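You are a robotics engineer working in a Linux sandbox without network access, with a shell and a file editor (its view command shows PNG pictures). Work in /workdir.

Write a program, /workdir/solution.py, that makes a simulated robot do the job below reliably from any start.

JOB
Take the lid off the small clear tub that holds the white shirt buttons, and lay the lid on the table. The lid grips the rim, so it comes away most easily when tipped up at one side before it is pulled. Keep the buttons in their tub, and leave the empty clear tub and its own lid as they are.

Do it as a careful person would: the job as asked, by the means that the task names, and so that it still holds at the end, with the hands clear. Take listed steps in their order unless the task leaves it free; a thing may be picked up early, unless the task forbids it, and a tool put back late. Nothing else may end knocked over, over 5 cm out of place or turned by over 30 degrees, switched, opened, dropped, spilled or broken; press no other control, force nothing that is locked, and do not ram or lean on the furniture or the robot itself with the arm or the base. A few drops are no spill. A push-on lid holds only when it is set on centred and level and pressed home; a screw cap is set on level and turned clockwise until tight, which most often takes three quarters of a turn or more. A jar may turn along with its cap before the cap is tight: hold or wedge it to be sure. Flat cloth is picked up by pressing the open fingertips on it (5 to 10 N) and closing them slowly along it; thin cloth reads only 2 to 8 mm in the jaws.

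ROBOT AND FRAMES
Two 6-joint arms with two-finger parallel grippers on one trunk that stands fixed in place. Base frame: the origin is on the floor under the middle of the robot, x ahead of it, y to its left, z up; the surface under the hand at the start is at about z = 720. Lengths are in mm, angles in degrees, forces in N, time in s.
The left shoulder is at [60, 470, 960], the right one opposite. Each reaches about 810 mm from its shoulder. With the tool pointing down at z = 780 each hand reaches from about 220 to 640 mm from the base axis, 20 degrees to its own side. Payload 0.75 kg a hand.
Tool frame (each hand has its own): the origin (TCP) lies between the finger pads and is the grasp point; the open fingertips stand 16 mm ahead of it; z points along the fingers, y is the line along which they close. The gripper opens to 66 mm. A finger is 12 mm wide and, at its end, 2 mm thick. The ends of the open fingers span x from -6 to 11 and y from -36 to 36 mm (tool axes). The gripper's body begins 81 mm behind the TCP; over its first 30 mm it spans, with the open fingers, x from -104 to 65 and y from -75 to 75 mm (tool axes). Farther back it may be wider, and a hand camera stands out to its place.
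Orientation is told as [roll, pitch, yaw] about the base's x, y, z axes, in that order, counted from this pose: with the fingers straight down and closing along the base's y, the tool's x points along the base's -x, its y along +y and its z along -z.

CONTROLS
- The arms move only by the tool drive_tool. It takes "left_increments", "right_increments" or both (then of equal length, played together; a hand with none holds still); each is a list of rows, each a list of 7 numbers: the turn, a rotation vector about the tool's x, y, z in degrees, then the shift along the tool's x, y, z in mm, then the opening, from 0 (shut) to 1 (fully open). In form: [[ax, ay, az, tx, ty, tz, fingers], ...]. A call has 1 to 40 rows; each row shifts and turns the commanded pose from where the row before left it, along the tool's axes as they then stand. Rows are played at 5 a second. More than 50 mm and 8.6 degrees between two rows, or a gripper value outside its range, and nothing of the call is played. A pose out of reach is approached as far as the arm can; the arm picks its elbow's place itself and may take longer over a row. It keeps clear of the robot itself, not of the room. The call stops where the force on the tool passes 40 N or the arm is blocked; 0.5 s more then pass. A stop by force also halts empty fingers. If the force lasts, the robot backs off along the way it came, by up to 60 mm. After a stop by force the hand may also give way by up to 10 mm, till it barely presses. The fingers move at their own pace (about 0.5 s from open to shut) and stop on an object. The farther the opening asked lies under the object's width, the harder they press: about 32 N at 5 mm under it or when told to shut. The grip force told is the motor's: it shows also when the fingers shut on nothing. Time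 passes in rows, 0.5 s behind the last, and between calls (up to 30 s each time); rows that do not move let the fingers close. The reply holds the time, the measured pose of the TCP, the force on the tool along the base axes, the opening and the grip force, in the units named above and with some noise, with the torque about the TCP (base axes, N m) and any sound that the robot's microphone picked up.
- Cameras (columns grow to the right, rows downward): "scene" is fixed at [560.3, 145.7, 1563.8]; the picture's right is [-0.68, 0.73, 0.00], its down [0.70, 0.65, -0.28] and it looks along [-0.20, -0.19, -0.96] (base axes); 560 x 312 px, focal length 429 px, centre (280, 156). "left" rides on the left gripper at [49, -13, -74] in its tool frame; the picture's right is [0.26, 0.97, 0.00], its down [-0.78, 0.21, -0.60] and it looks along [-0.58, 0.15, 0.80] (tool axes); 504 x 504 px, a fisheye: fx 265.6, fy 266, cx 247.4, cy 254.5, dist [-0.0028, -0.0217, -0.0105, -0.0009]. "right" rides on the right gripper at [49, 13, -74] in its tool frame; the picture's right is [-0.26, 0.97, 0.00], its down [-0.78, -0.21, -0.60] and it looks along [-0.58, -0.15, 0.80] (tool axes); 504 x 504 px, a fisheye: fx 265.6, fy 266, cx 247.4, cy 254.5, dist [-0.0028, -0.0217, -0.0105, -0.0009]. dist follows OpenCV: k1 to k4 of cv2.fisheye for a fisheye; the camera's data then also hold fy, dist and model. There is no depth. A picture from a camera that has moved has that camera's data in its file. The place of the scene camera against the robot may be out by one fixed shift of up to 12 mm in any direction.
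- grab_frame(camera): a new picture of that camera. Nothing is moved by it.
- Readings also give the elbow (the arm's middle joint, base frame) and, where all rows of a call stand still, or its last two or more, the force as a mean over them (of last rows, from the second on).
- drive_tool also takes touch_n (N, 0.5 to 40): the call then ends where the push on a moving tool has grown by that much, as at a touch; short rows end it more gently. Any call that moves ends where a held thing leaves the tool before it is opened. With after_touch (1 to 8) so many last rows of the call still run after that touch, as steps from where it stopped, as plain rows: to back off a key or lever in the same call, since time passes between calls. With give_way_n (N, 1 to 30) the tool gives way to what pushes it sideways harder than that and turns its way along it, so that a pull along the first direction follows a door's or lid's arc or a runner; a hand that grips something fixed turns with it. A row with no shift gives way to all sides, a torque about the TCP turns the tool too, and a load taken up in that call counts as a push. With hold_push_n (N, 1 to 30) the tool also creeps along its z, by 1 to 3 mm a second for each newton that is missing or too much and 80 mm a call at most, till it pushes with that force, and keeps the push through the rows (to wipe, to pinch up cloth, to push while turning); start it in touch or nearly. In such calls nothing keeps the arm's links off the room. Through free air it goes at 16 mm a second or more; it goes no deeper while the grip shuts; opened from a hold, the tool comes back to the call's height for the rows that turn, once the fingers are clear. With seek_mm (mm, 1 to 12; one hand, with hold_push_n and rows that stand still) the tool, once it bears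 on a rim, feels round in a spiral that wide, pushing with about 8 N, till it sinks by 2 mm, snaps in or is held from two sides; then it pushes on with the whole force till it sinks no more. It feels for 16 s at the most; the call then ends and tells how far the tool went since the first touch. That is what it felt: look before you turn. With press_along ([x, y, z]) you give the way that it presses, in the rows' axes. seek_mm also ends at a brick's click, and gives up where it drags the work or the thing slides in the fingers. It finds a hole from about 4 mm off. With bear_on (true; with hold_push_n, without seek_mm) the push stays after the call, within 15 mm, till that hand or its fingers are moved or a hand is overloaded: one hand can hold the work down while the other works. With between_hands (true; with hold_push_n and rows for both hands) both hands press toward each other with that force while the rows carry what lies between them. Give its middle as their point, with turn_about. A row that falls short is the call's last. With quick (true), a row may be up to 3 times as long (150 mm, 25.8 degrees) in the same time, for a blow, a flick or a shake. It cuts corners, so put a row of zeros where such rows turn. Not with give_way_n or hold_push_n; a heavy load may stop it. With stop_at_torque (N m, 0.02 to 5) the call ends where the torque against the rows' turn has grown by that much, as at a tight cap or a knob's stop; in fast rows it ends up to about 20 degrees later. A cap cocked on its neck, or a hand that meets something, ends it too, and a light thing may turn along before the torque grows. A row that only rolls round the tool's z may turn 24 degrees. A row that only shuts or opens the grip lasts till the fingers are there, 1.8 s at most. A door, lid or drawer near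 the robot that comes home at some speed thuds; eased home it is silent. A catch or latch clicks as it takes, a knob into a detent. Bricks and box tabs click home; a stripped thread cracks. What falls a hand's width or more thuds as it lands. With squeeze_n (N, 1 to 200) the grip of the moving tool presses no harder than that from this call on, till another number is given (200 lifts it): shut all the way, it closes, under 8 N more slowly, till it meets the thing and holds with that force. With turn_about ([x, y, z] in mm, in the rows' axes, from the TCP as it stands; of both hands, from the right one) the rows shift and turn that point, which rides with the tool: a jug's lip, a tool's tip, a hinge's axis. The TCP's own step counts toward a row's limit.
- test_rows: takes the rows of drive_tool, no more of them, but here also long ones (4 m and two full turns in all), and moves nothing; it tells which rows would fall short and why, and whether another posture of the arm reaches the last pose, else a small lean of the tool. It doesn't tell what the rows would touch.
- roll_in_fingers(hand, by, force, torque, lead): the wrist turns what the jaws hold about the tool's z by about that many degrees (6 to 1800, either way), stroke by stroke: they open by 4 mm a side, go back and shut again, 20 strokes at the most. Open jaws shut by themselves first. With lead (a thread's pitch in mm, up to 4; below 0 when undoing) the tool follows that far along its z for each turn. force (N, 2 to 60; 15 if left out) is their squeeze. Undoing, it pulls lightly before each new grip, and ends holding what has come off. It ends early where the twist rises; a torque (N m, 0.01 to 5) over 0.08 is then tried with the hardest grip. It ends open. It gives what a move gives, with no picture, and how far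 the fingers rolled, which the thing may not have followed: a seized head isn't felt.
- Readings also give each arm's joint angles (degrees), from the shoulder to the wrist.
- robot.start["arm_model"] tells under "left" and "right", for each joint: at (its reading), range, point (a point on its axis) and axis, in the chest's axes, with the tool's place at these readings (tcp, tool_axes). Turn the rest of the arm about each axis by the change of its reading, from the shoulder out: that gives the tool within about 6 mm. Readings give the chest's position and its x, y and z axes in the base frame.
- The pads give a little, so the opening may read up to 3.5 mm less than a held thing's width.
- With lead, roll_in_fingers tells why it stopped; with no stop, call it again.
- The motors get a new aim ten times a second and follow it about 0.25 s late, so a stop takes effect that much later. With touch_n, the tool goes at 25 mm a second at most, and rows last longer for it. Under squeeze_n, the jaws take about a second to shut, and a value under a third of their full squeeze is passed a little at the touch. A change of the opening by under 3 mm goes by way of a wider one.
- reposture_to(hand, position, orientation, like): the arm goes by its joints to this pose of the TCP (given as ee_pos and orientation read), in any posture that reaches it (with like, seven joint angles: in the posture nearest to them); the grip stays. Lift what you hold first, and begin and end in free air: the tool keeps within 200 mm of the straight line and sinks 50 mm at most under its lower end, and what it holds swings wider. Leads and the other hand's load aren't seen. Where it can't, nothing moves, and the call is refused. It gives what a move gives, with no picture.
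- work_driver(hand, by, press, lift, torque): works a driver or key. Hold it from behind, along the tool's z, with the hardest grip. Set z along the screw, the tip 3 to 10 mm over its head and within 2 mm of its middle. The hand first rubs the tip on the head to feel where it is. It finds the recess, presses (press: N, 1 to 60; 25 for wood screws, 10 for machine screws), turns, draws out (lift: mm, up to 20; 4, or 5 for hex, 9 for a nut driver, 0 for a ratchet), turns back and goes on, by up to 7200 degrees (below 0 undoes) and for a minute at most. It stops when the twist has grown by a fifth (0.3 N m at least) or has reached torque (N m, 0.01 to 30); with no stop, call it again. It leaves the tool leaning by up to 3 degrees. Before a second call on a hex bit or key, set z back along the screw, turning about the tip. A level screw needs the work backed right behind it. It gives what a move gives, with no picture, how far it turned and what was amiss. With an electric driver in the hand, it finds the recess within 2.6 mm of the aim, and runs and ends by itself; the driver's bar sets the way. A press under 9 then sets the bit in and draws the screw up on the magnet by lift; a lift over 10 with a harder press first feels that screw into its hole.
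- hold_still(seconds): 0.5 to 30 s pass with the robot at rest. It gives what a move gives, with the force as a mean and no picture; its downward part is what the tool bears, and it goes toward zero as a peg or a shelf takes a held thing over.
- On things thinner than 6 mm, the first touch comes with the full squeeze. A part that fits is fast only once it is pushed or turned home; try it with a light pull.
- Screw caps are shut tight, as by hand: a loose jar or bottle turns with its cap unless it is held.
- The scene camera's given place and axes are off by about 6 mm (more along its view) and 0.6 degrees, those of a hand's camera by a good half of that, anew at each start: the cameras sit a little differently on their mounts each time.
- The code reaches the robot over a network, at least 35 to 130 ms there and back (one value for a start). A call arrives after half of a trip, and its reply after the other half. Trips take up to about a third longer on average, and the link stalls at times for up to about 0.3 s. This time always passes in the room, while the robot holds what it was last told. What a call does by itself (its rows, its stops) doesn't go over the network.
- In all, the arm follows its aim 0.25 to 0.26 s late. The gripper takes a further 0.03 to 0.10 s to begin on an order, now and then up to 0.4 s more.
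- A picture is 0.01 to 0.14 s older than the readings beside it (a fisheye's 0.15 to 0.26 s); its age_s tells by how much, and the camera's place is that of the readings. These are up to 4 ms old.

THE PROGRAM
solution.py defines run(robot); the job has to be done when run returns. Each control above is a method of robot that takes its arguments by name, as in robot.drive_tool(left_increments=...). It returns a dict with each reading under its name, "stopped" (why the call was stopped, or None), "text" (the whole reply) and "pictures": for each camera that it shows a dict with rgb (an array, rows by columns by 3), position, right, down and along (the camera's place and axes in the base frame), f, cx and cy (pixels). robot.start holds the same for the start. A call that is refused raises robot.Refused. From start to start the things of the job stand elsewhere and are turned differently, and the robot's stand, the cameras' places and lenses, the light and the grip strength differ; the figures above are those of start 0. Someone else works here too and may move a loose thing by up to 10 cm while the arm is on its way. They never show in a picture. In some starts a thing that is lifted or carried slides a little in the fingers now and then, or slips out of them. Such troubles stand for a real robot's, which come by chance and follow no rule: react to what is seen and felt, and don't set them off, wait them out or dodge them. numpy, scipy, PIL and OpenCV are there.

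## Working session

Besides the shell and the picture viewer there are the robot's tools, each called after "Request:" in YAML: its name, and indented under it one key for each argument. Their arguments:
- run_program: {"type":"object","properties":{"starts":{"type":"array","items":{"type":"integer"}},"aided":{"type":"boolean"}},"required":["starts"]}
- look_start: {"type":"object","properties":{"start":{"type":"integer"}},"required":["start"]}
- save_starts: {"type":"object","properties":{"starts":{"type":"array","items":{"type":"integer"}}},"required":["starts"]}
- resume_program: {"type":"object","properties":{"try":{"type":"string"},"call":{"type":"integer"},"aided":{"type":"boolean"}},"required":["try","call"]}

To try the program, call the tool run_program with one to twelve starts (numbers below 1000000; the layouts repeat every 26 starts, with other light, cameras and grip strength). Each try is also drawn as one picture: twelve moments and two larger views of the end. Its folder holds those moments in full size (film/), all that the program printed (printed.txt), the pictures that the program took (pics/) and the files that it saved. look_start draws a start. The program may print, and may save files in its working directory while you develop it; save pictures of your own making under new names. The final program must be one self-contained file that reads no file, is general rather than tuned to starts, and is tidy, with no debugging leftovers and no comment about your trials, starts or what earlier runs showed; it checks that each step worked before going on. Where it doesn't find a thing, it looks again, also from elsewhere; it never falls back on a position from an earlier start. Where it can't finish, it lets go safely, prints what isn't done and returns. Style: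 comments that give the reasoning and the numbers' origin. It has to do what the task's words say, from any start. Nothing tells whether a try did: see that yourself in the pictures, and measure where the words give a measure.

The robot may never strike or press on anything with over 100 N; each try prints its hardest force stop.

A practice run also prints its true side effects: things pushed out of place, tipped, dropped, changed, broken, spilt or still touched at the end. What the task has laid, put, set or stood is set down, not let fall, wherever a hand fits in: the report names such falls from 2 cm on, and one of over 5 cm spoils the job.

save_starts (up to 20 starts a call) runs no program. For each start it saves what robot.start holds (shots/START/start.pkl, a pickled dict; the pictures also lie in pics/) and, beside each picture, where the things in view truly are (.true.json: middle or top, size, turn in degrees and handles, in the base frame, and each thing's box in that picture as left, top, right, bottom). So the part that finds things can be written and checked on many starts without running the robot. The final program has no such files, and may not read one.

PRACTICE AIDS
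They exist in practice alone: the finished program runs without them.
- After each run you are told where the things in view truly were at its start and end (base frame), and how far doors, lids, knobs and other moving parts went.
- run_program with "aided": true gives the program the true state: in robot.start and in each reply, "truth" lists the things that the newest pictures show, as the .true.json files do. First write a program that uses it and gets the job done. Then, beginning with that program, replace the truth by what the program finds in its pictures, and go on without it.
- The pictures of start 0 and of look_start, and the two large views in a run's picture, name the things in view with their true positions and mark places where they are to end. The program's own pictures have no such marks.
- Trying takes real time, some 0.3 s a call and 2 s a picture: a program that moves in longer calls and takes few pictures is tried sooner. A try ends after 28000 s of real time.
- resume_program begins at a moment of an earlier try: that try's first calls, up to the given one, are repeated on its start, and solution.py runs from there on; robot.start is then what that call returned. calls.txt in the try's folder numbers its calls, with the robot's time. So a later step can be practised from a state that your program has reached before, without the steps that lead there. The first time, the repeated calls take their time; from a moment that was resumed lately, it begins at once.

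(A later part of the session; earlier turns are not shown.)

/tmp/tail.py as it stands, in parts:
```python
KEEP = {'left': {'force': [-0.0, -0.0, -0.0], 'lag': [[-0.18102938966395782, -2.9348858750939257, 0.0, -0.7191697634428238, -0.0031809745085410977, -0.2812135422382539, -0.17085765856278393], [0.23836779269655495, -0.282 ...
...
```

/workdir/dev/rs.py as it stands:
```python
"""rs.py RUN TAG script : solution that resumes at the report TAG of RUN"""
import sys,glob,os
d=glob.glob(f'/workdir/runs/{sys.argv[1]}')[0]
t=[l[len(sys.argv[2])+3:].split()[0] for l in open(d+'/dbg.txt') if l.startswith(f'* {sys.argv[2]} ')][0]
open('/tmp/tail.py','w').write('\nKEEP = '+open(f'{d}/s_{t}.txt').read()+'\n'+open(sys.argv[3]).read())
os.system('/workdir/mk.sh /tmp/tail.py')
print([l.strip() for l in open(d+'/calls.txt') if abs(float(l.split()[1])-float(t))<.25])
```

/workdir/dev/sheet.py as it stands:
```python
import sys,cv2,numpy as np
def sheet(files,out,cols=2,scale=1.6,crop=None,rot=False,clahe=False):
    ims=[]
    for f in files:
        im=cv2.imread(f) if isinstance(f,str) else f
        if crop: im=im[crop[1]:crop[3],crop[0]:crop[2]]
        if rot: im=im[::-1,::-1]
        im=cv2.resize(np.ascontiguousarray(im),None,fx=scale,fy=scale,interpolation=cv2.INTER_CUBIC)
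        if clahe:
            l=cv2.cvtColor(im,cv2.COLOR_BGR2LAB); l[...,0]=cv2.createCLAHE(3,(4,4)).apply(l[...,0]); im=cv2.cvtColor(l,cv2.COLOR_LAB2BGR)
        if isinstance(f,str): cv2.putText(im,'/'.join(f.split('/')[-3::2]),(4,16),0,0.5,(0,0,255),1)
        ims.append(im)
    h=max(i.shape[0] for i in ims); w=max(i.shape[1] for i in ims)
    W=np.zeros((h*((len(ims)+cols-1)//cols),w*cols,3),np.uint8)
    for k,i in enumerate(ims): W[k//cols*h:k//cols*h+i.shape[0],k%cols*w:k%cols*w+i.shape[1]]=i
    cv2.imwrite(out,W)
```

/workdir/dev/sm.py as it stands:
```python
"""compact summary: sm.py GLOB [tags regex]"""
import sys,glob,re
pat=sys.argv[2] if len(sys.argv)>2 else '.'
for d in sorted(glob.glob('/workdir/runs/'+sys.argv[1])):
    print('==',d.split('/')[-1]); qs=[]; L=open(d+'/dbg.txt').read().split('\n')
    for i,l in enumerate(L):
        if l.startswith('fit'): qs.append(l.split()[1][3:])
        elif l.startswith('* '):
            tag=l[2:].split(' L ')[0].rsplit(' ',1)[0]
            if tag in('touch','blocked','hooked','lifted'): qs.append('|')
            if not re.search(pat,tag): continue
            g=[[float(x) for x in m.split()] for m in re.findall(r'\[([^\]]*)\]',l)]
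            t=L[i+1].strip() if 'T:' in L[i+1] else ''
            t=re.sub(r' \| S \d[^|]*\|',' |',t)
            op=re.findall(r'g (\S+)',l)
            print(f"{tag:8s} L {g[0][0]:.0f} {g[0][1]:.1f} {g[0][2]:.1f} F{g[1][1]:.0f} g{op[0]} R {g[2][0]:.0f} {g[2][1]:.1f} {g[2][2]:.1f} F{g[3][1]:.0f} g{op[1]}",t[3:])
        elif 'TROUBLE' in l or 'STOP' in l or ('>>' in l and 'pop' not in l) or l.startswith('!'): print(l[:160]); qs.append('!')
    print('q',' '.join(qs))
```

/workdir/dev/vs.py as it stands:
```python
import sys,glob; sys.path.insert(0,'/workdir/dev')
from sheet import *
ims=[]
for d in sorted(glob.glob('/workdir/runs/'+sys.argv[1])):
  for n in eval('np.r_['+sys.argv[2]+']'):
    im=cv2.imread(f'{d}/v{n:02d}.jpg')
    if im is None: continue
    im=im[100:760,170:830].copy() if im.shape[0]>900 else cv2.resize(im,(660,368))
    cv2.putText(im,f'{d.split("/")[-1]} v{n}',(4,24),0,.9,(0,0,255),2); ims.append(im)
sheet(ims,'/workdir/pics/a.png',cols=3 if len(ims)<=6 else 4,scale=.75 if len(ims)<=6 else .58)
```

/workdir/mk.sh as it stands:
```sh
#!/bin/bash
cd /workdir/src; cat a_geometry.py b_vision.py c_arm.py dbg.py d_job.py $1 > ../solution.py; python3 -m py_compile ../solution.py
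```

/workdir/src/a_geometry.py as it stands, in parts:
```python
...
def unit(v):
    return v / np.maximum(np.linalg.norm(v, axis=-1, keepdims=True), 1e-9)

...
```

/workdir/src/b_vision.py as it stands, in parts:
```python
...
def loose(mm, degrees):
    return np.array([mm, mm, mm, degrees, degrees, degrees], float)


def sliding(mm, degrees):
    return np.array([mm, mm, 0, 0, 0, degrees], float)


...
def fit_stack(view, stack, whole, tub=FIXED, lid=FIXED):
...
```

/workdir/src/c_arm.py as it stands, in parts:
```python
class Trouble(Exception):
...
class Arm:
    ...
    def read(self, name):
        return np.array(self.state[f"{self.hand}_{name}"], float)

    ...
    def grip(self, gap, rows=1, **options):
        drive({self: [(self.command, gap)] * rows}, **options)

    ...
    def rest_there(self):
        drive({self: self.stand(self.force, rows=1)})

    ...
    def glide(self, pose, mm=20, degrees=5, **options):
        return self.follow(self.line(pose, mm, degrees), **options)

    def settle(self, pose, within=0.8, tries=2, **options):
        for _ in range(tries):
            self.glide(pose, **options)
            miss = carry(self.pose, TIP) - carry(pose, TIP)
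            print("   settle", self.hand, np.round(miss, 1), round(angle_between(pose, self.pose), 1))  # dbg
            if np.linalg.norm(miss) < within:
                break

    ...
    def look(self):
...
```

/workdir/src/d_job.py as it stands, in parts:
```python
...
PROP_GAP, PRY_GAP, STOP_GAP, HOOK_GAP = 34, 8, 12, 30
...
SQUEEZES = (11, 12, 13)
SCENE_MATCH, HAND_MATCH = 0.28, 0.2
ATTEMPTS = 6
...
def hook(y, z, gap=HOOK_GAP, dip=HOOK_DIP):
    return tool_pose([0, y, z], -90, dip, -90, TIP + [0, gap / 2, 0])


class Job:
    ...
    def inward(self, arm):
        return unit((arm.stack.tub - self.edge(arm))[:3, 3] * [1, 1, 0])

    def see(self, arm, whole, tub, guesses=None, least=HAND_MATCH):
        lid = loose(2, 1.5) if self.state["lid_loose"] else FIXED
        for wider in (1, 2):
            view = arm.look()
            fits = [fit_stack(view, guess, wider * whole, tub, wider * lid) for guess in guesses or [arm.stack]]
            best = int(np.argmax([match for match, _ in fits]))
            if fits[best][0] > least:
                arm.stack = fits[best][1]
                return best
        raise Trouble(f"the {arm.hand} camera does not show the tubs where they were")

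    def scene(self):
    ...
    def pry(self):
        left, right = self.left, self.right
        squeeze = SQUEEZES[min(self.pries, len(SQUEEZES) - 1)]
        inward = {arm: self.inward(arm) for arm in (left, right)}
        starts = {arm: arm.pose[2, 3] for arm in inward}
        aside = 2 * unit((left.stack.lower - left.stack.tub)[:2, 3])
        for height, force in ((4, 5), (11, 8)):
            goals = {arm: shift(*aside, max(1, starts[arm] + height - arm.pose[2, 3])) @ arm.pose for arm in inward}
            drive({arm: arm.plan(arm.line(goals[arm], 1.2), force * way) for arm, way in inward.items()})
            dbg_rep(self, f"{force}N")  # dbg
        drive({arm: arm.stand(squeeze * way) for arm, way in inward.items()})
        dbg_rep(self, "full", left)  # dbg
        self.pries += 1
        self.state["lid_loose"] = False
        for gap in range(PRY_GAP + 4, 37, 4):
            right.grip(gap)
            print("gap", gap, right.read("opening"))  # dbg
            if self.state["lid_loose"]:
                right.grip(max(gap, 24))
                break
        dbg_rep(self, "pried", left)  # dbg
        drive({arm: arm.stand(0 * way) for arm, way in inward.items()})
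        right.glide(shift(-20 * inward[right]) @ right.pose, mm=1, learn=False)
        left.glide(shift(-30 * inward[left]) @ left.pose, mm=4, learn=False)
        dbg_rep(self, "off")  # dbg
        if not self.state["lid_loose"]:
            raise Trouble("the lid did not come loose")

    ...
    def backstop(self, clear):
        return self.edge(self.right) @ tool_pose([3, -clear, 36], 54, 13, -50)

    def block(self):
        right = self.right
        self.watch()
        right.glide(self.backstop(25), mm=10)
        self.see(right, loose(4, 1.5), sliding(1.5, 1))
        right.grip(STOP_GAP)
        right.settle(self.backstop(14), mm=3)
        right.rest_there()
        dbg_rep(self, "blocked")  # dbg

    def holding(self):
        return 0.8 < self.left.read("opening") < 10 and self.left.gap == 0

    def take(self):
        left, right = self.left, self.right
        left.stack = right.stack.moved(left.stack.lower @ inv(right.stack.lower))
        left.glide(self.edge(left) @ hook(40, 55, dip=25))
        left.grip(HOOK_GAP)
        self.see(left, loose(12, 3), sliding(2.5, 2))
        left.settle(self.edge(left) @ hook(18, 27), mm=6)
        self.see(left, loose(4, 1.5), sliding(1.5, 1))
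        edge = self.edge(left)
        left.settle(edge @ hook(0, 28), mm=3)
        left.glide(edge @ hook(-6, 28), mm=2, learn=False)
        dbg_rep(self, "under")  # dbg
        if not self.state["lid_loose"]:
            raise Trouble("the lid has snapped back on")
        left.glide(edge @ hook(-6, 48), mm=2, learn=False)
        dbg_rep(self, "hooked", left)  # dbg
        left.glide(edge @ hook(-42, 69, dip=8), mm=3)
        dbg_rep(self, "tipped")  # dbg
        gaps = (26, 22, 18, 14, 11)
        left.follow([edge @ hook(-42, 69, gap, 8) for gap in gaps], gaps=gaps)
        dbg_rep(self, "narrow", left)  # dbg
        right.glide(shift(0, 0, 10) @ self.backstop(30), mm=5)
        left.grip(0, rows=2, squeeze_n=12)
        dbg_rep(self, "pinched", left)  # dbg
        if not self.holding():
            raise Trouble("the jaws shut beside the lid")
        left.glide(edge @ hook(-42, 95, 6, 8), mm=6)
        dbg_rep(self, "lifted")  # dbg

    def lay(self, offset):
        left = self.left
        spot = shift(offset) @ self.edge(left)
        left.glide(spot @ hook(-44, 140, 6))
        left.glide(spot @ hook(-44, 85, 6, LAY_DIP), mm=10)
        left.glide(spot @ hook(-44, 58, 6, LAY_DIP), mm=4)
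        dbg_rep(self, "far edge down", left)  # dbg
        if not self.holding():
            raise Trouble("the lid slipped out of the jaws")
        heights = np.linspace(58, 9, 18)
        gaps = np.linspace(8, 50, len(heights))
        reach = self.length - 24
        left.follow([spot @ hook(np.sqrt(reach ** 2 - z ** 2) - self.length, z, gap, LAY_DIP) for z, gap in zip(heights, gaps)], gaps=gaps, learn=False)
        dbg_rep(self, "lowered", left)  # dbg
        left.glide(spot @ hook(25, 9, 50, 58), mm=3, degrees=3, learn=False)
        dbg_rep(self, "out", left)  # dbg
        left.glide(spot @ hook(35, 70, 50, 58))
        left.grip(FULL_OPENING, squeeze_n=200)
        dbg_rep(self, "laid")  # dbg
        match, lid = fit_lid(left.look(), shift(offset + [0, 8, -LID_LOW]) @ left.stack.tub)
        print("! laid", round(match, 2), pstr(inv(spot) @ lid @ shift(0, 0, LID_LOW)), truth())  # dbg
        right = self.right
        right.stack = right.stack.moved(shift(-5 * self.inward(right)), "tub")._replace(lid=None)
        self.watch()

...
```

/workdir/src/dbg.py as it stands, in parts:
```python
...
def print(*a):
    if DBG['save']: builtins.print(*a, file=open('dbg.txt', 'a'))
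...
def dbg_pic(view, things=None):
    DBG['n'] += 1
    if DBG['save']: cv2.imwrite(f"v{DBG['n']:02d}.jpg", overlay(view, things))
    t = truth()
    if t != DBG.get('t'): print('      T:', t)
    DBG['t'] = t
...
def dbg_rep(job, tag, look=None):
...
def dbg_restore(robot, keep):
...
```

```bash
cd /workdir; cat > dev/e17.py <<'E'
def run(robot):
    job = dbg_restore(robot, KEEP)
    left, right = job.left, job.right
    edge = job.edge(left)
    dbg_rep(job, "under", left); dbg_pic(right.look())
    for z in (33, 38, 43, 48):
        left.glide(edge @ hook(-6, z), mm=2, learn=False)
        dbg_rep(job, "hooked", left)
    dbg_pic(right.look())
    left.glide(edge @ hook(-20, 56, dip=10), mm=3)
    dbg_rep(job, "half", left); dbg_pic(right.look())
    left.glide(edge @ hook(-42, 69, dip=8), mm=3)
    dbg_rep(job, "tipped", left); dbg_pic(right.look())
E
python3 dev/rs.py 027_start130 under dev/e17.py
```

```text
['55 97.8 s drive_tool']
```

Request:
resume_program:
  try: "027_start130"
  call: 55
  aided: true

```text
start 130: the program ran to its end; ended at 110 s after 17 calls; force stops 0; side effects: shirt button tub/cap is still touched; picture: runs/029_start130/film.png
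truly, at the start (base frame, mm): shirt button tub middle [560.0, 79.0, 782.0], turned 0.0 degrees; white table top [570.0, 165.0, 720.0], turned -90.0 degrees; shirt button tub lid middle [560.0, 79.0, 801.0], turned 0.0 degrees; scale middle [383.0, -260.0, 729.0], turned -87.0 degrees; sorting tub lid middle [590.0, 80.0, 758.0], turned -90.0 degrees; scale tare button middle [300.0, -319.0, 739.0], slid to -0.0 (shut 0.0, open 2.0); sorting tub middle [590.0, 80.0, 740.0], turned -90.0 degrees; 15 mm domed button middle [486.0, 411.0, 727.0], turned -26.0 degrees; 15 mm domed button middle [499.0, 412.0, 729.0], turned 84.0 degrees; 12.5 mm button middle [508.0, 415.0, 730.0], turned -54.0 degrees; 15 mm button middle [498.0, 424.0, 730.0], turned 48.0 degrees; 12.5 mm domed button middle [540.0, 405.0, 734.0], turned -161.0 degrees; 12.5 mm button middle [520.0, 416.0, 728.0], turned -97.0 degrees; 15 mm flower button middle [515.0, 426.0, 730.0], turned 102.0 degrees; 15 mm domed button middle [547.0, 408.0, 732.0], turned 43.0 degrees; 15 mm flower button middle [531.0, 423.0, 731.0], turned -61.0 degrees
truly, at the end (base frame, mm): shirt button tub middle [563.0, 70.0, 782.0], turned -1.0 degrees; white table top [570.0, 165.0, 720.0], turned -90.0 degrees; shirt button tub lid middle [564.0, 60.0, 815.0], turned -3.0 degrees; 11 mm shirt button middle [565.0, 92.0, 766.0], turned 49.0 degrees; 11 mm shirt button middle [578.0, 87.0, 766.0], turned 80.0 degrees; 11 mm shirt button middle [551.0, 93.0, 766.0], turned -7.0 degrees; 11 mm shirt button middle [575.0, 53.0, 766.0], turned 40.0 degrees; 11 mm shirt button middle [560.0, 56.0, 766.0], turned 73.0 degrees; 11 mm shirt button middle [547.0, 56.0, 766.0], turned -5.0 degrees; 11 mm shirt button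 middle [576.0, 71.0, 766.0], turned 40.0 degrees; 11 mm shirt button middle [563.0, 70.0, 766.0], turned 56.0 degrees; 11 mm shirt button middle [550.0, 75.0, 766.0], turned -9.0 degrees; sorting tub lid middle [590.0, 80.0, 758.0], turned -90.0 degrees; sorting tub middle [590.0, 80.0, 740.0], turned -90.0 degrees; scale middle [383.0, -260.0, 729.0], turned -87.0 degrees; 15 mm button middle [586.0, 401.0, 729.0], turned 178.0 degrees
truly, parts that move: scale tare button slides from 0 (shut) to 2 (open) mm: -0 at the start, -0 to -0 on the way, -0 at the end
```

```bash
cd /workdir; cat runs/029_start130/dbg.txt | cut -c1-250; python3 dev/vs.py '029*' '1,2,6,7,10,11'
```

```text
* under 97.8 L [ 4.  51.9 27.   4.  45.7 56.2] F [-9.  3.  7.] g 29.9 0.0 R [ -3.4 -67.9  36.9   3.7 -70.7  45.4] F [ 0. -1.  0.] g 11.5 0.0
      T: tub 562 72 782 y0 t0 | lid 562 72 802 y2 t0 | S 590 80 740 y-90 t0 | S lid 590 80 758 y-90 t0
* hooked 99.9 L [ 4.1 51.9 30.2  4.2 45.5 59.4] F [ 15.  -3. -11.] g 29.9 0.0 R [ -3.3 -67.9  37.1   3.8 -70.7  45.7] F [ 1. -0.  1.] g 11.5 0.1
* hooked 101.6 L [ 4.1 51.9 37.4  4.1 45.8 66.7] F [ 20.  -6. -12.] g 29.9 0.1 R [ -3.2 -67.9  37.3   3.9 -70.7  45.9] F [-1.  0. -0.] g 11.5 0.0
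      T: tub 562 70 782 y-1 t0 | lid 563 69 802 y1 t0 | S 590 80 740 y-90 t0 | S lid 590 80 758 y-90 t0
* hooked 103.1 L [ 4.8 53.1 41.2  4.8 46.8 70.5] F [ 1. -1. -8.] g 29.9 0.0 R [ -3.2 -67.9  37.4   3.9 -70.7  46. ] F [ 1. -0.  0.] g 11.5 0.1
      T: tub 563 70 782 y-1 t0 | lid 563 70 803 y0 t2 | S 590 80 740 y-90 t0 | S lid 590 80 758 y-90 t0
* hooked 104.8 L [ 4.2 52.4 46.3  4.  46.  75.5] F [  2.  -1. -11.] g 29.9 0.0 R [ -3.  -67.7  37.5   4.1 -70.5  46.1] F [0. 1. 0.] g 11.5 0.0
      T: tub 563 70 782 y-1 t0 | lid 562 69 805 y0 t5 | S 590 80 740 y-90 t0 | S lid 590 80 758 y-90 t0
* half 107.1 L [ 4.2 37.8 54.7  4.2 32.5 84.1] F [-20.   6.   8.] g 29.9 0.0 R [ -2.9 -67.7  37.6   4.2 -70.5  46.2] F [1. 0. 1.] g 11.5 0.0
      T: tub 563 70 782 y-1 t0 | lid 562 62 809 y-1 t10 | S 590 80 740 y-90 t0 | S lid 590 80 758 y-90 t0
* tipped 109.9 L [ 6.3 16.  67.7  6.2 11.8 97.3] F [-20.   9.   9.] g 29.9 0.0 R [ -2.9 -67.8  37.7   4.2 -70.6  46.3] F [ 1.  0. -0.] g 11.5 0.0
      T: tub 563 70 782 y-1 t0 | lid 564 60 815 y-3 t17 | S 590 80 740 y-90 t0 | S lid 590 80 758 y-90 t0
```

View /workdir/pics/a.png

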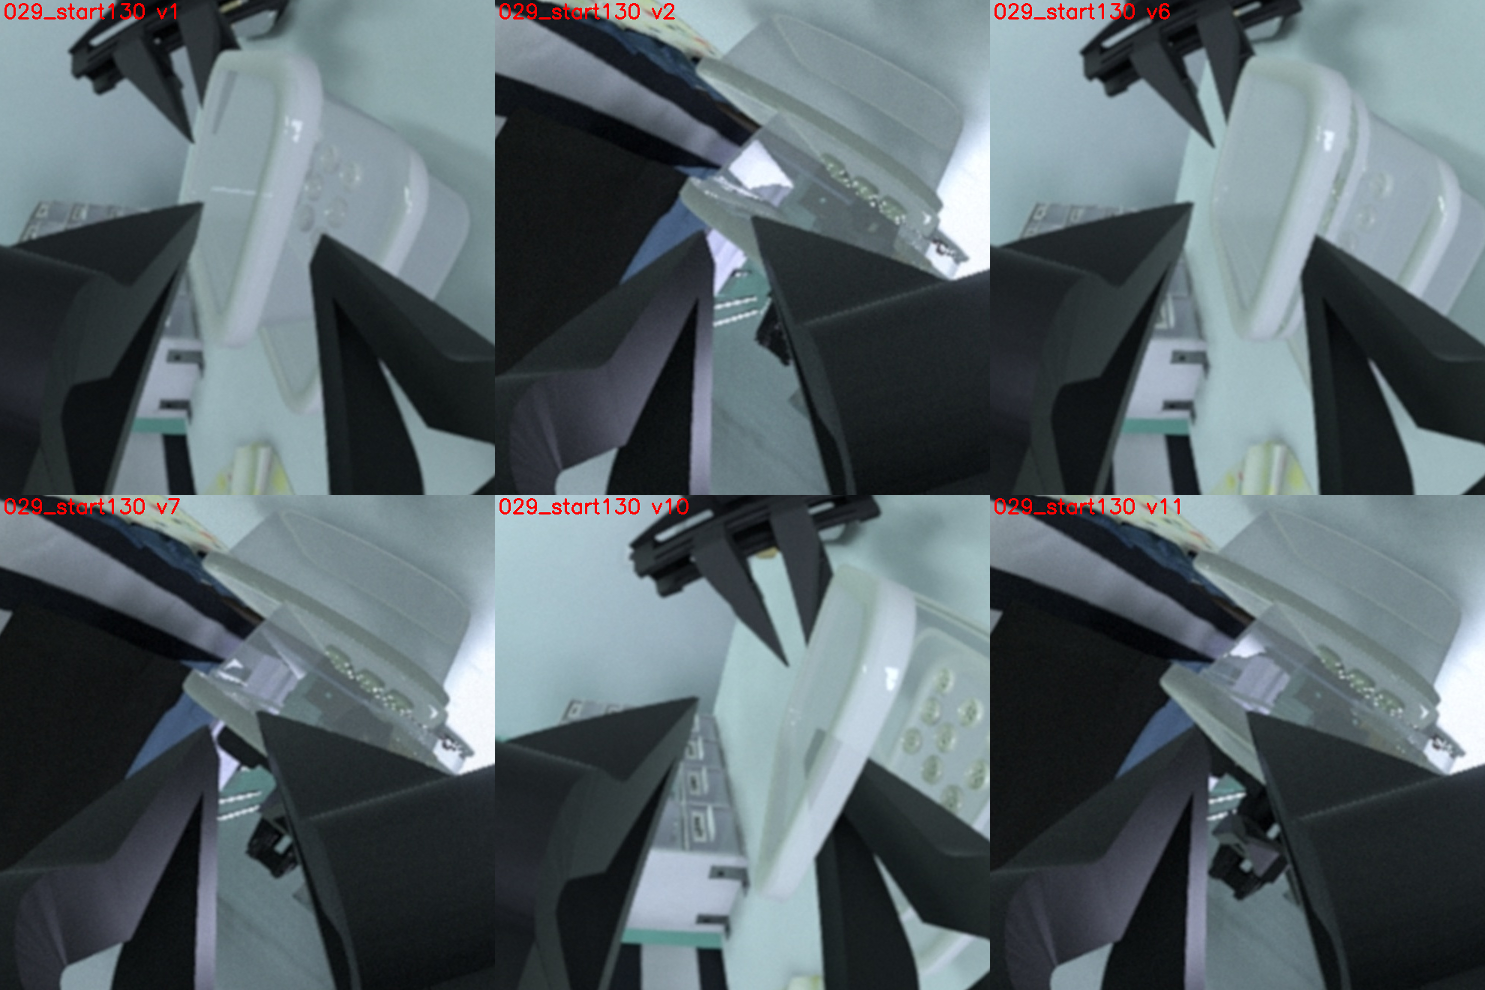

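```bash
cd /workdir; cat > dev/e17.py <<'E'
def run(robot):
    job = dbg_restore(robot, KEEP)
    left, right = job.left, job.right
    edge = job.edge(left)
    dbg_rep(job, "hooked", left); dbg_pic(right.look())
    left.glide(edge @ hook(-42, 69, dip=8), mm=3)
    dbg_rep(job, "tipped", left); dbg_pic(right.look())
E
python3 dev/rs.py 027_start130 hooked dev/e17.py
```

```text
['56 100.8 s drive_tool']
```

Request:
resume_program:
  try: "027_start130"
  call: 56
  aided: true

```text
start 130: the program ran to its end; ended at 105 s after 5 calls; force stops 0; side effects: shirt button tub is still touched; shirt button tub/cap is still touched; picture: runs/030_start130/film.png
truly, at the start (base frame, mm): shirt button tub middle [560.0, 79.0, 782.0], turned 0.0 degrees; white table top [570.0, 165.0, 720.0], turned -90.0 degrees; shirt button tub lid middle [560.0, 79.0, 801.0], turned 0.0 degrees; scale middle [383.0, -260.0, 729.0], turned -87.0 degrees; sorting tub lid middle [590.0, 80.0, 758.0], turned -90.0 degrees; scale tare button middle [300.0, -319.0, 739.0], slid to -0.0 (shut 0.0, open 2.0); sorting tub middle [590.0, 80.0, 740.0], turned -90.0 degrees; 15 mm domed button middle [486.0, 411.0, 727.0], turned -26.0 degrees; 15 mm domed button middle [499.0, 412.0, 729.0], turned 84.0 degrees; 12.5 mm button middle [508.0, 415.0, 730.0], turned -54.0 degrees; 15 mm button middle [498.0, 424.0, 730.0], turned 48.0 degrees; 12.5 mm domed button middle [540.0, 405.0, 734.0], turned -161.0 degrees; 12.5 mm button middle [520.0, 416.0, 728.0], turned -97.0 degrees; 15 mm flower button middle [515.0, 426.0, 730.0], turned 102.0 degrees; 15 mm domed button middle [547.0, 408.0, 732.0], turned 43.0 degrees; 15 mm flower button middle [531.0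, 423.0, 731.0], turned -61.0 degrees
truly, at the end (base frame, mm): shirt button tub middle [574.0, 52.0, 794.0], turned -1.0 degrees; white table top [570.0, 165.0, 720.0], turned -90.0 degrees; 11 mm shirt button middle [576.0, 77.0, 783.0], turned 48.0 degrees; shirt button tub lid middle [574.0, 48.0, 815.0], turned -3.0 degrees; 11 mm shirt button middle [563.0, 78.0, 783.0], turned -6.0 degrees; 11 mm shirt button middle [559.0, 42.0, 775.0], turned -5.0 degrees; 11 mm shirt button middle [572.0, 42.0, 775.0], turned 74.0 degrees; 11 mm shirt button middle [587.0, 40.0, 774.0], turned 40.0 degrees; 11 mm shirt button middle [590.0, 73.0, 782.0], turned 80.0 degrees; 11 mm shirt button middle [575.0, 56.0, 778.0], turned 56.0 degrees; 11 mm shirt button middle [562.0, 61.0, 779.0], turned -8.0 degrees; 11 mm shirt button middle [588.0, 57.0, 778.0], turned 39.0 degrees; sorting tub lid middle [590.0, 79.0, 758.0], turned -89.0 degrees; sorting tub middle [590.0, 79.0, 740.0], turned -89.0 degrees; scale middle [383.0, -260.0, 729.0], turned -87.0 degrees; 15 mm button middle [586.0, 401.0, 729.0], turned 178.0 degrees
truly, parts that move: scale tare button slides from 0 (shut) to 2 (open) mm: -0 at the start, -0 to -0 on the way, -0 at the end
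```

```bash
cd /workdir; cat runs/030_start130/dbg.txt | cut -c1-250; python3 dev/vs.py '030*' '1:5'
```

```text
* hooked 100.8 L [ 4.6 51.8 45.9  4.5 45.4 75.2] F [ 21.  -6. -12.] g 29.9 0.0 R [ -3.3 -67.9  37.2   3.8 -70.7  45.8] F [ 0. -0.  0.] g 11.5 0.0
      T: tub 563 69 783 y-1 t2 | lid 563 68 804 y1 t5 | S 590 80 740 y-90 t0 | S lid 590 80 758 y-90 t0
* tipped 104.7 L [14.7 30.  69.  14.9 25.8 98.6] F [-18.  16.   9.] g 29.9 0.0 R [  7.1 -78.4  37.1  14.2 -81.3  45.6] F [ 4. -6. -1.] g 11.5 0.1
      T: tub 574 52 794 y-1 t14 | lid 574 48 815 y-3 t16 | S 590 79 740 y-89 t0 | S lid 590 79 758 y-89 t0
      T: tub 574 52 794 y-1 t14 | lid 574 48 815 y-3 t17 | S 590 79 740 y-89 t0 | S lid 590 79 758 y-89 t0
```

View /workdir/pics/a.png

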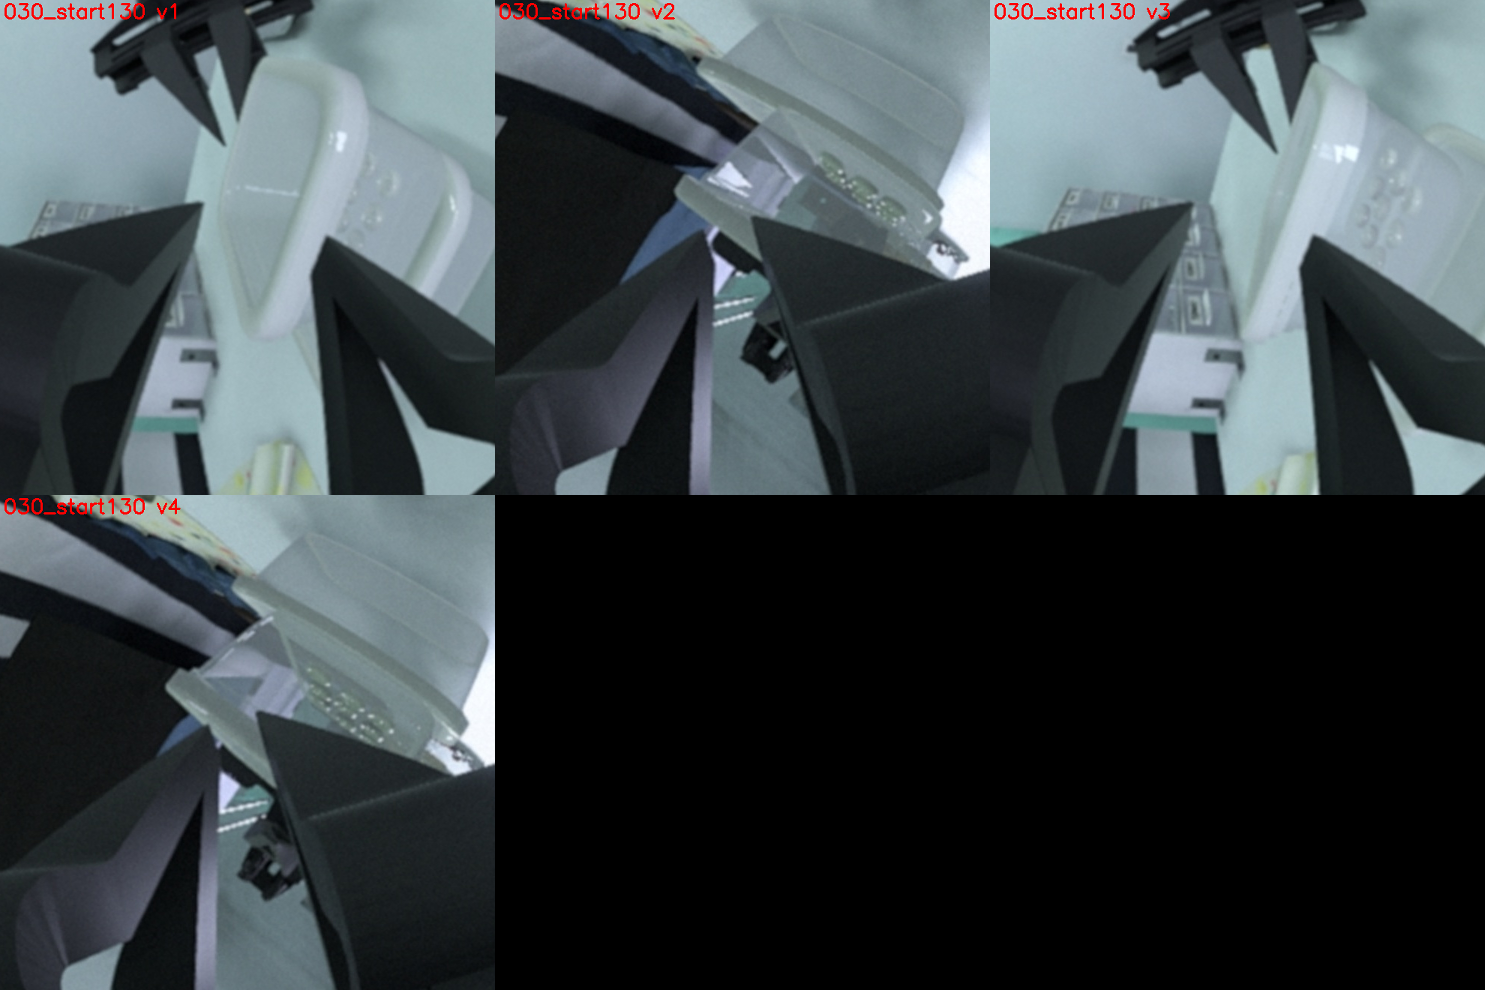

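```bash
cd /workdir; cat dev/rise.py; python3 dev/rise.py '02[67]*' | cut -c1-220; python3 dev/sm.py '026*' 'hooked|narrow' | grep -v '^q\|spot' | cut -c1-170
```

```text
import sys,glob,re
for d in sorted(glob.glob('/workdir/runs/'+sys.argv[1])):
    out=[d.split('/')[-1]]; qs=[]; last=''
    for l in open(d+'/dbg.txt'):
        if l.startswith('fit'): qs.append(l.split()[1][3:])
        if l.startswith('* '):
            tag=l[2:].split(' L ')[0].rsplit(' ',1)[0]
            g=[[float(x) for x in m.split()] for m in re.findall(r'\[([^\]]*)\]',l)]
            if tag=='touch': z0=g[0][2],g[2][2]; out.append(f'z0 {z0[0]:.0f},{z0[1]:.0f} rise')
            if tag in('5N','8N','full','pried'): out.append(f'{g[0][2]-z0[0]:.0f},{g[2][2]-z0[1]:.0f}')
            if tag=='pried': out.append(f'F{g[1][1]:.0f},{g[3][1]:.0f}')
            if tag=='pinched': out.append('pinch '+re.findall(r'g (\S+)',l)[0])
        if l.startswith('gap') and 'pop' in last: out.append('pop@'+l.split()[1])
        if l.startswith('! laid'): out.append(' '.join(l.split()[1:6]))
        if l.startswith('! spot') and float(l.split()[-1])>0.005: out.append(l[2:-1])
        if 'TROUBLE' in l or '>>' in l and 'pop' not in l: out.append(l.strip()[:110])
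        last=l
    print(*out,'\n     q',*qs)
026_start1 z0 17,16 rise 2,1 12,7 12,12 pop@20 12,6 F11,-10 pinch 1.6 laid 0.39 (8.5 -51.3 6.4; 
     q 41 25 49 31 35 43 34 27 34 33 49 45 35
026_start11 z0 15,16 rise 10,-1 16,5 17,7 pop@16 18,3 F11,-6 pinch 2.0 laid 0.45 (-0.1 -40.5 2.3; 
     q 25 44 44 33 36 37 34 29 34 34 40 46 32
026_start12 z0 17,18 rise 5,2 12,11 13,12 pop@12 13,6 F12,-14 pinch 2.2 laid 0.44 (-4.2 -36.9 -2.8; 
     q 38 20 31 34 42 28 41 37 38 37 37 40 37
026_start13 z0 16,18 rise 6,1 14,7 16,10 pop@12 16,5 F13,-16 pinch 1.8 laid 0.44 (-0.9 -43.2 3.6; 
     q 42 23 30 35 39 36 34 36 29 32 45 44 36
026_start14 z0 17,18 rise 3,1 13,9 14,12 pop@16 14,7 F13,-13 pinch 3.0 laid 0.46 (-6.6 -36.7 -6.1; 
     q 35 17 42 35 35 47 35 35 35 34 39 45 36
026_start15 z0 15,16 rise 6,1 16,7 17,10 pop@24 18,4 F11,-15 pinch 2.2 laid 0.48 (-0.4 -40.3 -0.1; 
     q 41 25 47 37 36 42 40 39 36 40 44 41 34
026_start16 z0 16,15 rise 4,3 11,8 13,9 pop@20 14,5 F13,-16 pinch 1.8 laid 0.46 (7.2 -45.3 2.4; 
     q 39 22 46 33 37 44 27 26 35 33 48 42 33
026_start9 z0 16,18 rise 4,5 9,12 11,15 pop@20 11,10 F14,-16 spot -140 10 0.006 pinch 1.9 laid 0.42 (0.2 -41.5 3.1; 
     q 36 18 42 34 37 37 37 29 35 35 44 48 35
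027_start121 z0 16,18 rise 9,6 12,12 13,15 pop@16 13,11 F13,-14 pinch 2.0 laid 0.48 (0.8 -46.8 2.2; 
     q 41 18 46 34 40 42 39 33 34 35 46 44 30
027_start122 z0 16,18 rise 6,5 10,13 12,16 pop@16 11,13 F17,-12 pinch 2.8 laid 0.4 (5.9 -38.0 3.8; 
     q 36 20 42 37 37 31 34 34 32 31 41 45 33
027_start123 z0 14,18 rise 8,4 12,9 13,12 pop@20 12,7 F11,-16 pinch 1.9 laid 0.48 (-0.1 -39.2 0.3; 
     q 36 22 44 34 39 40 31 28 33 37 49 46 33
027_start124 z0 16,18 rise 4,8 10,16 10,21 pop@20 9,15 F10,-13 pinch 2.0 laid 0.43 (4.3 -40.6 1.6; 
     q 39 26 43 31 34 38 34 31 33 34 47 42 30
027_start125 z0 20,17 rise 6,4 13,8 14,10 pop@16 14,5 F10,-18 pinch 1.9 laid 0.38 (9.9 -45.9 6.7; 
     q 41 21 49 31 34 39 33 31 35 34 47 39 32
027_start126 z0 17,17 rise 4,6 8,17 8,21 pop@24 8,18 F13,-10 pinch 2.3 laid 0.49 (-3.2 -45.3 -0.3; 
     q 43 26 48 33 38 41 37 39 34 31 44 44 35
027_start127 z0 19,17 rise 6,3 16,7 18,10 pop@12 18,4 F10,-10 pinch 2.2 laid 0.37 (1.0 -49.2 0.5; 
     q 44 23 47 37 39 41 38 39 36 37 45 40 36
027_start128 z0 17,17 rise 3,7 8,15 8,19 pop@24 9,13 F15,-14 pinch 2.0 laid 0.45 (4.2 -44.6 5.2; 
     q 22 41 48 38 38 36 38 37 38 38 45 40 36
027_start129 z0 17,18 rise 5,10 12,13 15,16 pop@16 16,10 F14,-13 pinch 2.0 laid 0.46 (-12.8 -54.0 1.0; 
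     q 38 26 48 35 40 42 38 41 29 35 32 39 36
027_start130 z0 15,18 rise 6,8 11,18 12,22 pop@16 12,17 F11,-12 pinch 6.1 laid 0.11 (13.5 -79.3 4.3; 
     q 38 23 49 34 39 40 37 40 36 39 46 45 24
== 026_start1
hooked   L 5 51.3 48.1 F-6 g29.9 R -3 -66.2 35.5 F-0 g12.0 tub 554 71 782 y-1 t0 | lid 553 70 806 y2 t6 | S lid 590 80 758 y-90 t0
narrow   L 5 14.2 69.5 F7 g10.9 R -3 -66.3 35.8 F0 g12.0 tub 554 71 782 y-1 t0 | lid 553 65 818 y2 t20 | S lid 590 80 758 y-90 t0
! laid 0.39 (8.5 -51.3 6.4; -0.0 -0.5 0.9) tub 554 71 782 y-1 t0 | lid 416 87 723 y2 t0 | S 590 80 740 y-90 t0 | S lid 590 80 758 y-90 t0
== 026_start11
hooked   L 7 51.7 48.6 F-6 g29.9 R -3 -67.2 36.1 F0 g11.9 tub 557 68 782 y-3 t0 | lid 557 66 807 y-3 t7 | S lid 589 79 758 y-90 t0
narrow   L 5 15.9 69.6 F3 g11.0 R -3 -67.1 36.4 F1 g11.9 tub 557 68 782 y-3 t0 | lid 557 60 820 y-3 t22 | S lid 589 79 758 y-90 t0
! laid 0.45 (-0.1 -40.5 2.3; 0.1 -1.2 0.8) tub 557 68 782 y-3 t0 | lid 415 99 723 y-2 t0 | S 589 80 740 y-91 t0 | S lid 589 79 758 y-90 t0
== 026_start12
hooked   L 5 52.3 46.8 F-10 g30.0 R -4 -68.5 33.4 F1 g11.6 tub 553 21 782 y0 t0 | lid 553 21 806 y2 t6 | S lid 591 29 758 y-89 t0
narrow   L 5 15.9 69.6 F4 g11.1 R -5 -68.4 33.7 F0 g11.6 tub 553 21 782 y0 t0 | lid 554 12 818 y0 t22 | S lid 591 29 758 y-89 t0
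! laid 0.44 (-4.2 -36.9 -2.8; 1.2 0.7 -1.2) tub 553 21 782 y0 t0 | lid 416 54 723 y-1 t0 | S 590 30 740 y-90 t0 | S lid 591 29 758 y-89 t0
== 026_start13
hooked   L 6 51.0 48.1 F-5 g29.9 R -5 -67.4 32.8 F1 g12.2 tub 559 69 782 y-2 t0 | lid 554 67 807 y1 t6 | S lid 590 79 758 y-90 t0
narrow   L 4 15.3 69.9 F6 g11.2 R -5 -67.3 33.2 F0 g12.2 tub 559 69 782 y-2 t0 | lid 552 60 818 y0 t19 | S lid 590 79 758 y-90 t0
! laid 0.44 (-0.9 -43.2 3.6; 0.0 -1.8 3.0) tub 559 69 782 y-2 t0 | lid 412 92 723 y0 t0 | S 590 80 740 y-90 t0 | S lid 590 79 758 y-90 t0
== 026_start14
hooked   L 3 51.9 44.9 F-5 g30.0 R -3 -68.0 33.6 F2 g11.8 tub 557 68 782 y-2 t0 | lid 557 68 806 y1 t6 | S lid 590 80 758 y-90 t0
narrow   L 6 15.2 69.5 F5 g11.0 R -3 -67.7 34.1 F1 g11.8 tub 557 68 782 y-2 t0 | lid 559 55 818 y-3 t23 | S lid 590 80 758 y-90 t0
! laid 0.46 (-6.6 -36.7 -6.1; 0.7 0.9 -1.2) tub 557 68 782 y-2 t0 | lid 426 114 723 y-3 t0 | S 590 80 740 y-90 t0 | S lid 590 80 758 y-90 t0
== 026_start15
hooked   L 4 52.1 46.1 F-5 g30.0 R -1 -67.8 37.0 F0 g11.8 tub 562 72 782 y0 t0 | lid 562 72 805 y1 t5 | S lid 590 81 758 y-90 t0
narrow   L 5 15.5 70.5 F4 g11.5 R -1 -67.8 37.1 F-0 g11.8 tub 562 72 782 y0 t0 | lid 564 63 819 y-2 t22 | S lid 590 81 758 y-90 t0
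! laid 0.48 (-0.4 -40.3 -0.1; 0.9 -0.3 0.0) tub 562 72 782 y0 t0 | lid 426 109 723 y-1 t0 | S 590 81 740 y-90 t0 | S lid 590 81 758 y-90 t0
== 026_start16
hooked   L 4 51.0 48.4 F-4 g30.0 R -4 -65.6 35.8 F1 g12.2 tub 558 68 782 y-1 t0 | lid 557 67 808 y0 t6 | S lid 590 80 758 y-90 t0
narrow   L 5 15.5 69.1 F4 g11.6 R -4 -65.5 36.1 F1 g12.2 tub 558 68 782 y-1 t0 | lid 556 64 820 y0 t18 | S lid 590 80 758 y-90 t0
! laid 0.46 (7.2 -45.3 2.4; 0.4 -0.9 2.2) tub 558 68 782 y-1 t0 | lid 418 81 723 y0 t0 | S 590 80 740 y-90 t0 | S lid 590 80 758 y-90 t0
== 026_start9
hooked   L 4 51.7 46.7 F-7 g30.0 R -3 -67.4 33.8 F1 g11.8 tub 558 72 782 y0 t0 | lid 558 71 806 y2 t6 | S lid 590 80 758 y-90 t0
narrow   L 6 15.0 69.0 F5 g11.0 R -3 -67.4 34.0 F1 g11.8 tub 558 72 782 y0 t0 | lid 559 66 819 y0 t21 | S lid 590 80 758 y-90 t0
! laid 0.42 (0.2 -41.5 3.1; 0.6 -1.2 0.1) tub 558 72 782 y0 t0 | lid 420 102 723 y0 t0 | S 590 80 740 y-90 t0 | S lid 590 80 758 y-90 t0
```

```bash
cd /workdir; cat > dev/e17.py <<'E'
def run(robot):
    job = dbg_restore(robot, KEEP)
    left, right = job.left, job.right
    edge = job.edge(left)
    left.glide(edge @ hook(-6, 55), mm=2, learn=False)
    dbg_rep(job, "hooked", left); dbg_pic(right.look())
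    for z in (60, 65, 70, 75):
        left.glide(edge @ hook(-6, z), mm=2, learn=False)
        dbg_rep(job, "hooked", left)
E
python3 dev/rs.py 027_start130 under dev/e17.py
```

```text
['55 97.8 s drive_tool']
```

Request:
resume_program:
  try: "027_start130"
  call: 55
  aided: true

```text
start 130: the program ran to its end; ended at 109 s after 11 calls; force stops 0; side effects: none; picture: runs/031_start130/film.png
truly, at the start (base frame, mm): shirt button tub middle [560.0, 79.0, 782.0], turned 0.0 degrees; white table top [570.0, 165.0, 720.0], turned -90.0 degrees; shirt button tub lid middle [560.0, 79.0, 801.0], turned 0.0 degrees; scale middle [383.0, -260.0, 729.0], turned -87.0 degrees; sorting tub lid middle [590.0, 80.0, 758.0], turned -90.0 degrees; scale tare button middle [300.0, -319.0, 739.0], slid to -0.0 (shut 0.0, open 2.0); sorting tub middle [590.0, 80.0, 740.0], turned -90.0 degrees; 15 mm domed button middle [486.0, 411.0, 727.0], turned -26.0 degrees; 15 mm domed button middle [499.0, 412.0, 729.0], turned 84.0 degrees; 12.5 mm button middle [508.0, 415.0, 730.0], turned -54.0 degrees; 15 mm button middle [498.0, 424.0, 730.0], turned 48.0 degrees; 12.5 mm domed button middle [540.0, 405.0, 734.0], turned -161.0 degrees; 12.5 mm button middle [520.0, 416.0, 728.0], turned -97.0 degrees; 15 mm flower button middle [515.0, 426.0, 730.0], turned 102.0 degrees; 15 mm domed button middle [547.0, 408.0, 732.0], turned 43.0 degrees; 15 mm flower button middle [531.0, 423.0, 731.0], turned -61.0 degrees
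truly, at the end (base frame, mm): shirt button tub middle [563.0, 70.0, 782.0], turned -1.0 degrees; white table top [570.0, 165.0, 720.0], turned -90.0 degrees; shirt button tub lid middle [564.0, 66.0, 803.0], turned -1.0 degrees; 11 mm shirt button middle [575.0, 53.0, 766.0], turned 40.0 degrees; 11 mm shirt button middle [560.0, 56.0, 766.0], turned 73.0 degrees; 11 mm shirt button middle [547.0, 56.0, 766.0], turned -5.0 degrees; 11 mm shirt button middle [563.0, 70.0, 766.0], turned 57.0 degrees; 11 mm shirt button middle [576.0, 71.0, 766.0], turned 40.0 degrees; 11 mm shirt button middle [550.0, 75.0, 766.0], turned -9.0 degrees; 11 mm shirt button middle [565.0, 91.0, 766.0], turned 49.0 degrees; 11 mm shirt button middle [551.0, 92.0, 766.0], turned -7.0 degrees; 11 mm shirt button middle [578.0, 87.0, 766.0], turned 80.0 degrees; sorting tub lid middle [590.0, 80.0, 758.0], turned -90.0 degrees; sorting tub middle [590.0, 80.0, 740.0], turned -90.0 degrees; scale middle [383.0, -260.0, 729.0], turned -87.0 degrees; mixed button tub middle [543.0, 433.0, 745.0], turned -93.0 degrees
truly, parts that move: scale tare button slides from 0 (shut) to 2 (open) mm: -0 at the start, -0 to -0 on the way, -0 at the end
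```

```bash
cd /workdir; cat runs/031_start130/dbg.txt | cut -c1-150
```

```text
* hooked 101.6 L [ 4.9 52.3 53.7  4.8 46.  82.9] F [ 22.  -6. -12.] g 29.9 0.1 R [ -3.2 -67.9  37.3   3.9 -70.7  45.9] F [ 0. -1.  0.] g 11.5 0.0
      T: tub 563 70 782 y-1 t0 | lid 563 68 808 y0 t8 | S 590 80 740 y-90 t0 | S lid 590 80 758 y-90 t0
* hooked 103.5 L [ 4.6 52.1 59.   4.4 45.8 88.2] F [  8.  -2. -10.] g 29.9 0.2 R [ -3.2 -67.9  37.4   3.9 -70.7  46. ] F [-0.  0. -0.] g 11.5 0.1
      T: tub 563 70 782 y-1 t0 | lid 563 68 811 y0 t11 | S 590 80 740 y-90 t0 | S lid 590 80 758 y-90 t0
* hooked 105.2 L [ 5.3 52.1 65.9  5.1 45.7 95.1] F [ 14.  -3. -10.] g 29.9 0.0 R [ -3.  -67.7  37.4   4.1 -70.5  46. ] F [ 0. -0. -0.] g 11.5 0.1
      T: tub 563 70 782 y-1 t0 | lid 563 67 814 y0 t14 | S 590 80 740 y-90 t0 | S lid 590 80 758 y-90 t0
* hooked 106.7 L [ 5.2 52.3 68.4  5.1 46.  97.6] F [-1.  0. -7.] g 29.9 0.0 R [ -3.  -67.7  37.5   4.1 -70.5  46.1] F [0. 1. 0.] g 11.5 0.0
      T: tub 563 70 782 y-1 t0 | lid 563 66 815 y0 t16 | S 590 80 740 y-90 t0 | S lid 590 80 758 y-90 t0
* hooked 108.5 L [  6.5  52.3  75.5   6.3  46.  104.7] F [ 8. -3. -9.] g 29.9 0.1 R [ -2.9 -67.7  37.6   4.2 -70.5  46.2] F [-1.  1. -0.] g 11.5 0.0
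      T: tub 563 70 782 y-1 t0 | lid 564 66 803 y-1 t3 | S 590 80 740 y-90 t0 | S lid 590 80 758 y-90 t0
```

```bash
cd /workdir; rm -rf src_v2; cp -r src src_v2; python3 - <<'E'
import re
p='src/d_job.py'; s=open(p).read()
s=s.replace('''        for wider in (1, 2):
            view = arm.look()
            fits = [fit_stack(view, guess, wider * whole, tub, wider * lid) for guess in guesses or [arm.stack]]
            best = int(np.argmax([match for match, _ in fits]))
            if fits[best][0] > least:
                arm.stack = fits[best][1]
                return best
        raise Trouble(f"the {arm.hand} camera does not show the tubs where they were")
''','''        fits = []
        for wider, enough in ((1, SURE_MATCH), (2, least)):
            view = arm.look()
            fits += [(*fit_stack(view, guess, wider * whole, wider * tub, wider * lid), guess)
                     for guess in guesses or [arm.stack]]
            match, stack, guess = max(fits, key=lambda fit: fit[0])
            if match > enough:
                arm.stack = stack
                return guess
        raise Trouble(f"the {arm.hand} camera does not show the tubs where they were")
''')
s=s.replace("SCENE_MATCH, HAND_MATCH = 0.28, 0.2","SURE_MATCH, FAIR_MATCH = 0.28, 0.2").replace("SCENE_MATCH","SURE_MATCH").replace("HAND_MATCH","FAIR_MATCH")
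s=s.replace("self.place = found[self.see(left, loose(14, 3), sliding(5, 3), found, least=SURE_MATCH)].tub","self.place = self.see(left, loose(14, 3), sliding(5, 3), found, least=SURE_MATCH).tub")
s=s.replace("aside = 2 * unit((left.stack.lower - left.stack.tub)[:2, 3])","aside = 2 * unit((left.stack.lower - left.stack.tub)[:2, 3]) - 2 * inward[left][:2]")
s=s.replace('''        right.settle(self.backstop(14), mm=3)
        right.rest_there()
''','''        right.settle(self.backstop(14), mm=3, tries=1)
        right.glide(self.backstop(1.5), mm=2)
        dbg_rep(self, "nudged", right)  # dbg
        right.settle(self.backstop(14), mm=3)
        right.rest_there()
''')
s=s.replace('''0.8 < self.left.read("opening") < 10''','''0.8 < self.left.read("opening") < 10''')
s=s.replace('''        left.glide(edge @ hook(-6, 48), mm=2, learn=False)
        dbg_rep(self, "hooked", left)  # dbg
''','''        left.glide(edge @ hook(-6, 57), mm=2, learn=False)
        dbg_rep(self, "hooked", left)  # dbg
        stop, goal = right.pose, edge @ hook(-30, 65, dip=9)
        left.glide(goal, mm=3, learn=False)
        dbg_rep(self, "half", left)  # dbg
        print("! jam", ((goal - left.pose + right.pose - stop)[:3, 3] @ self.inward(left)).round(1))  # dbg
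        if (goal - left.pose + right.pose - stop)[:3, 3] @ self.inward(left) > 6:
            self.unhook()
            raise Trouble("the tub came along with the lid")
''')
s=s.replace('''        if not self.holding():
            raise Trouble("the jaws shut beside the lid")
''','''        if not self.holding() or left.read("opening") > 5:
            self.unhook()
            raise Trouble("the jaws did not shut on the lid alone")
''')
s=s.replace('''    def lay(self, offset):''','''    def unhook(self):
        left = self.left
        left.grip(HOOK_GAP, squeeze_n=200)
        left.glide(self.edge(left) @ hook(-4, 50), mm=3, learn=False)
        left.glide(self.edge(left) @ hook(20, 48), mm=3, learn=False)
        dbg_rep(self, "unhooked", left)  # dbg

    def lay(self, offset):''')
open(p,'w').write(s)
E
./mk.sh
```

```text
(no output)
```

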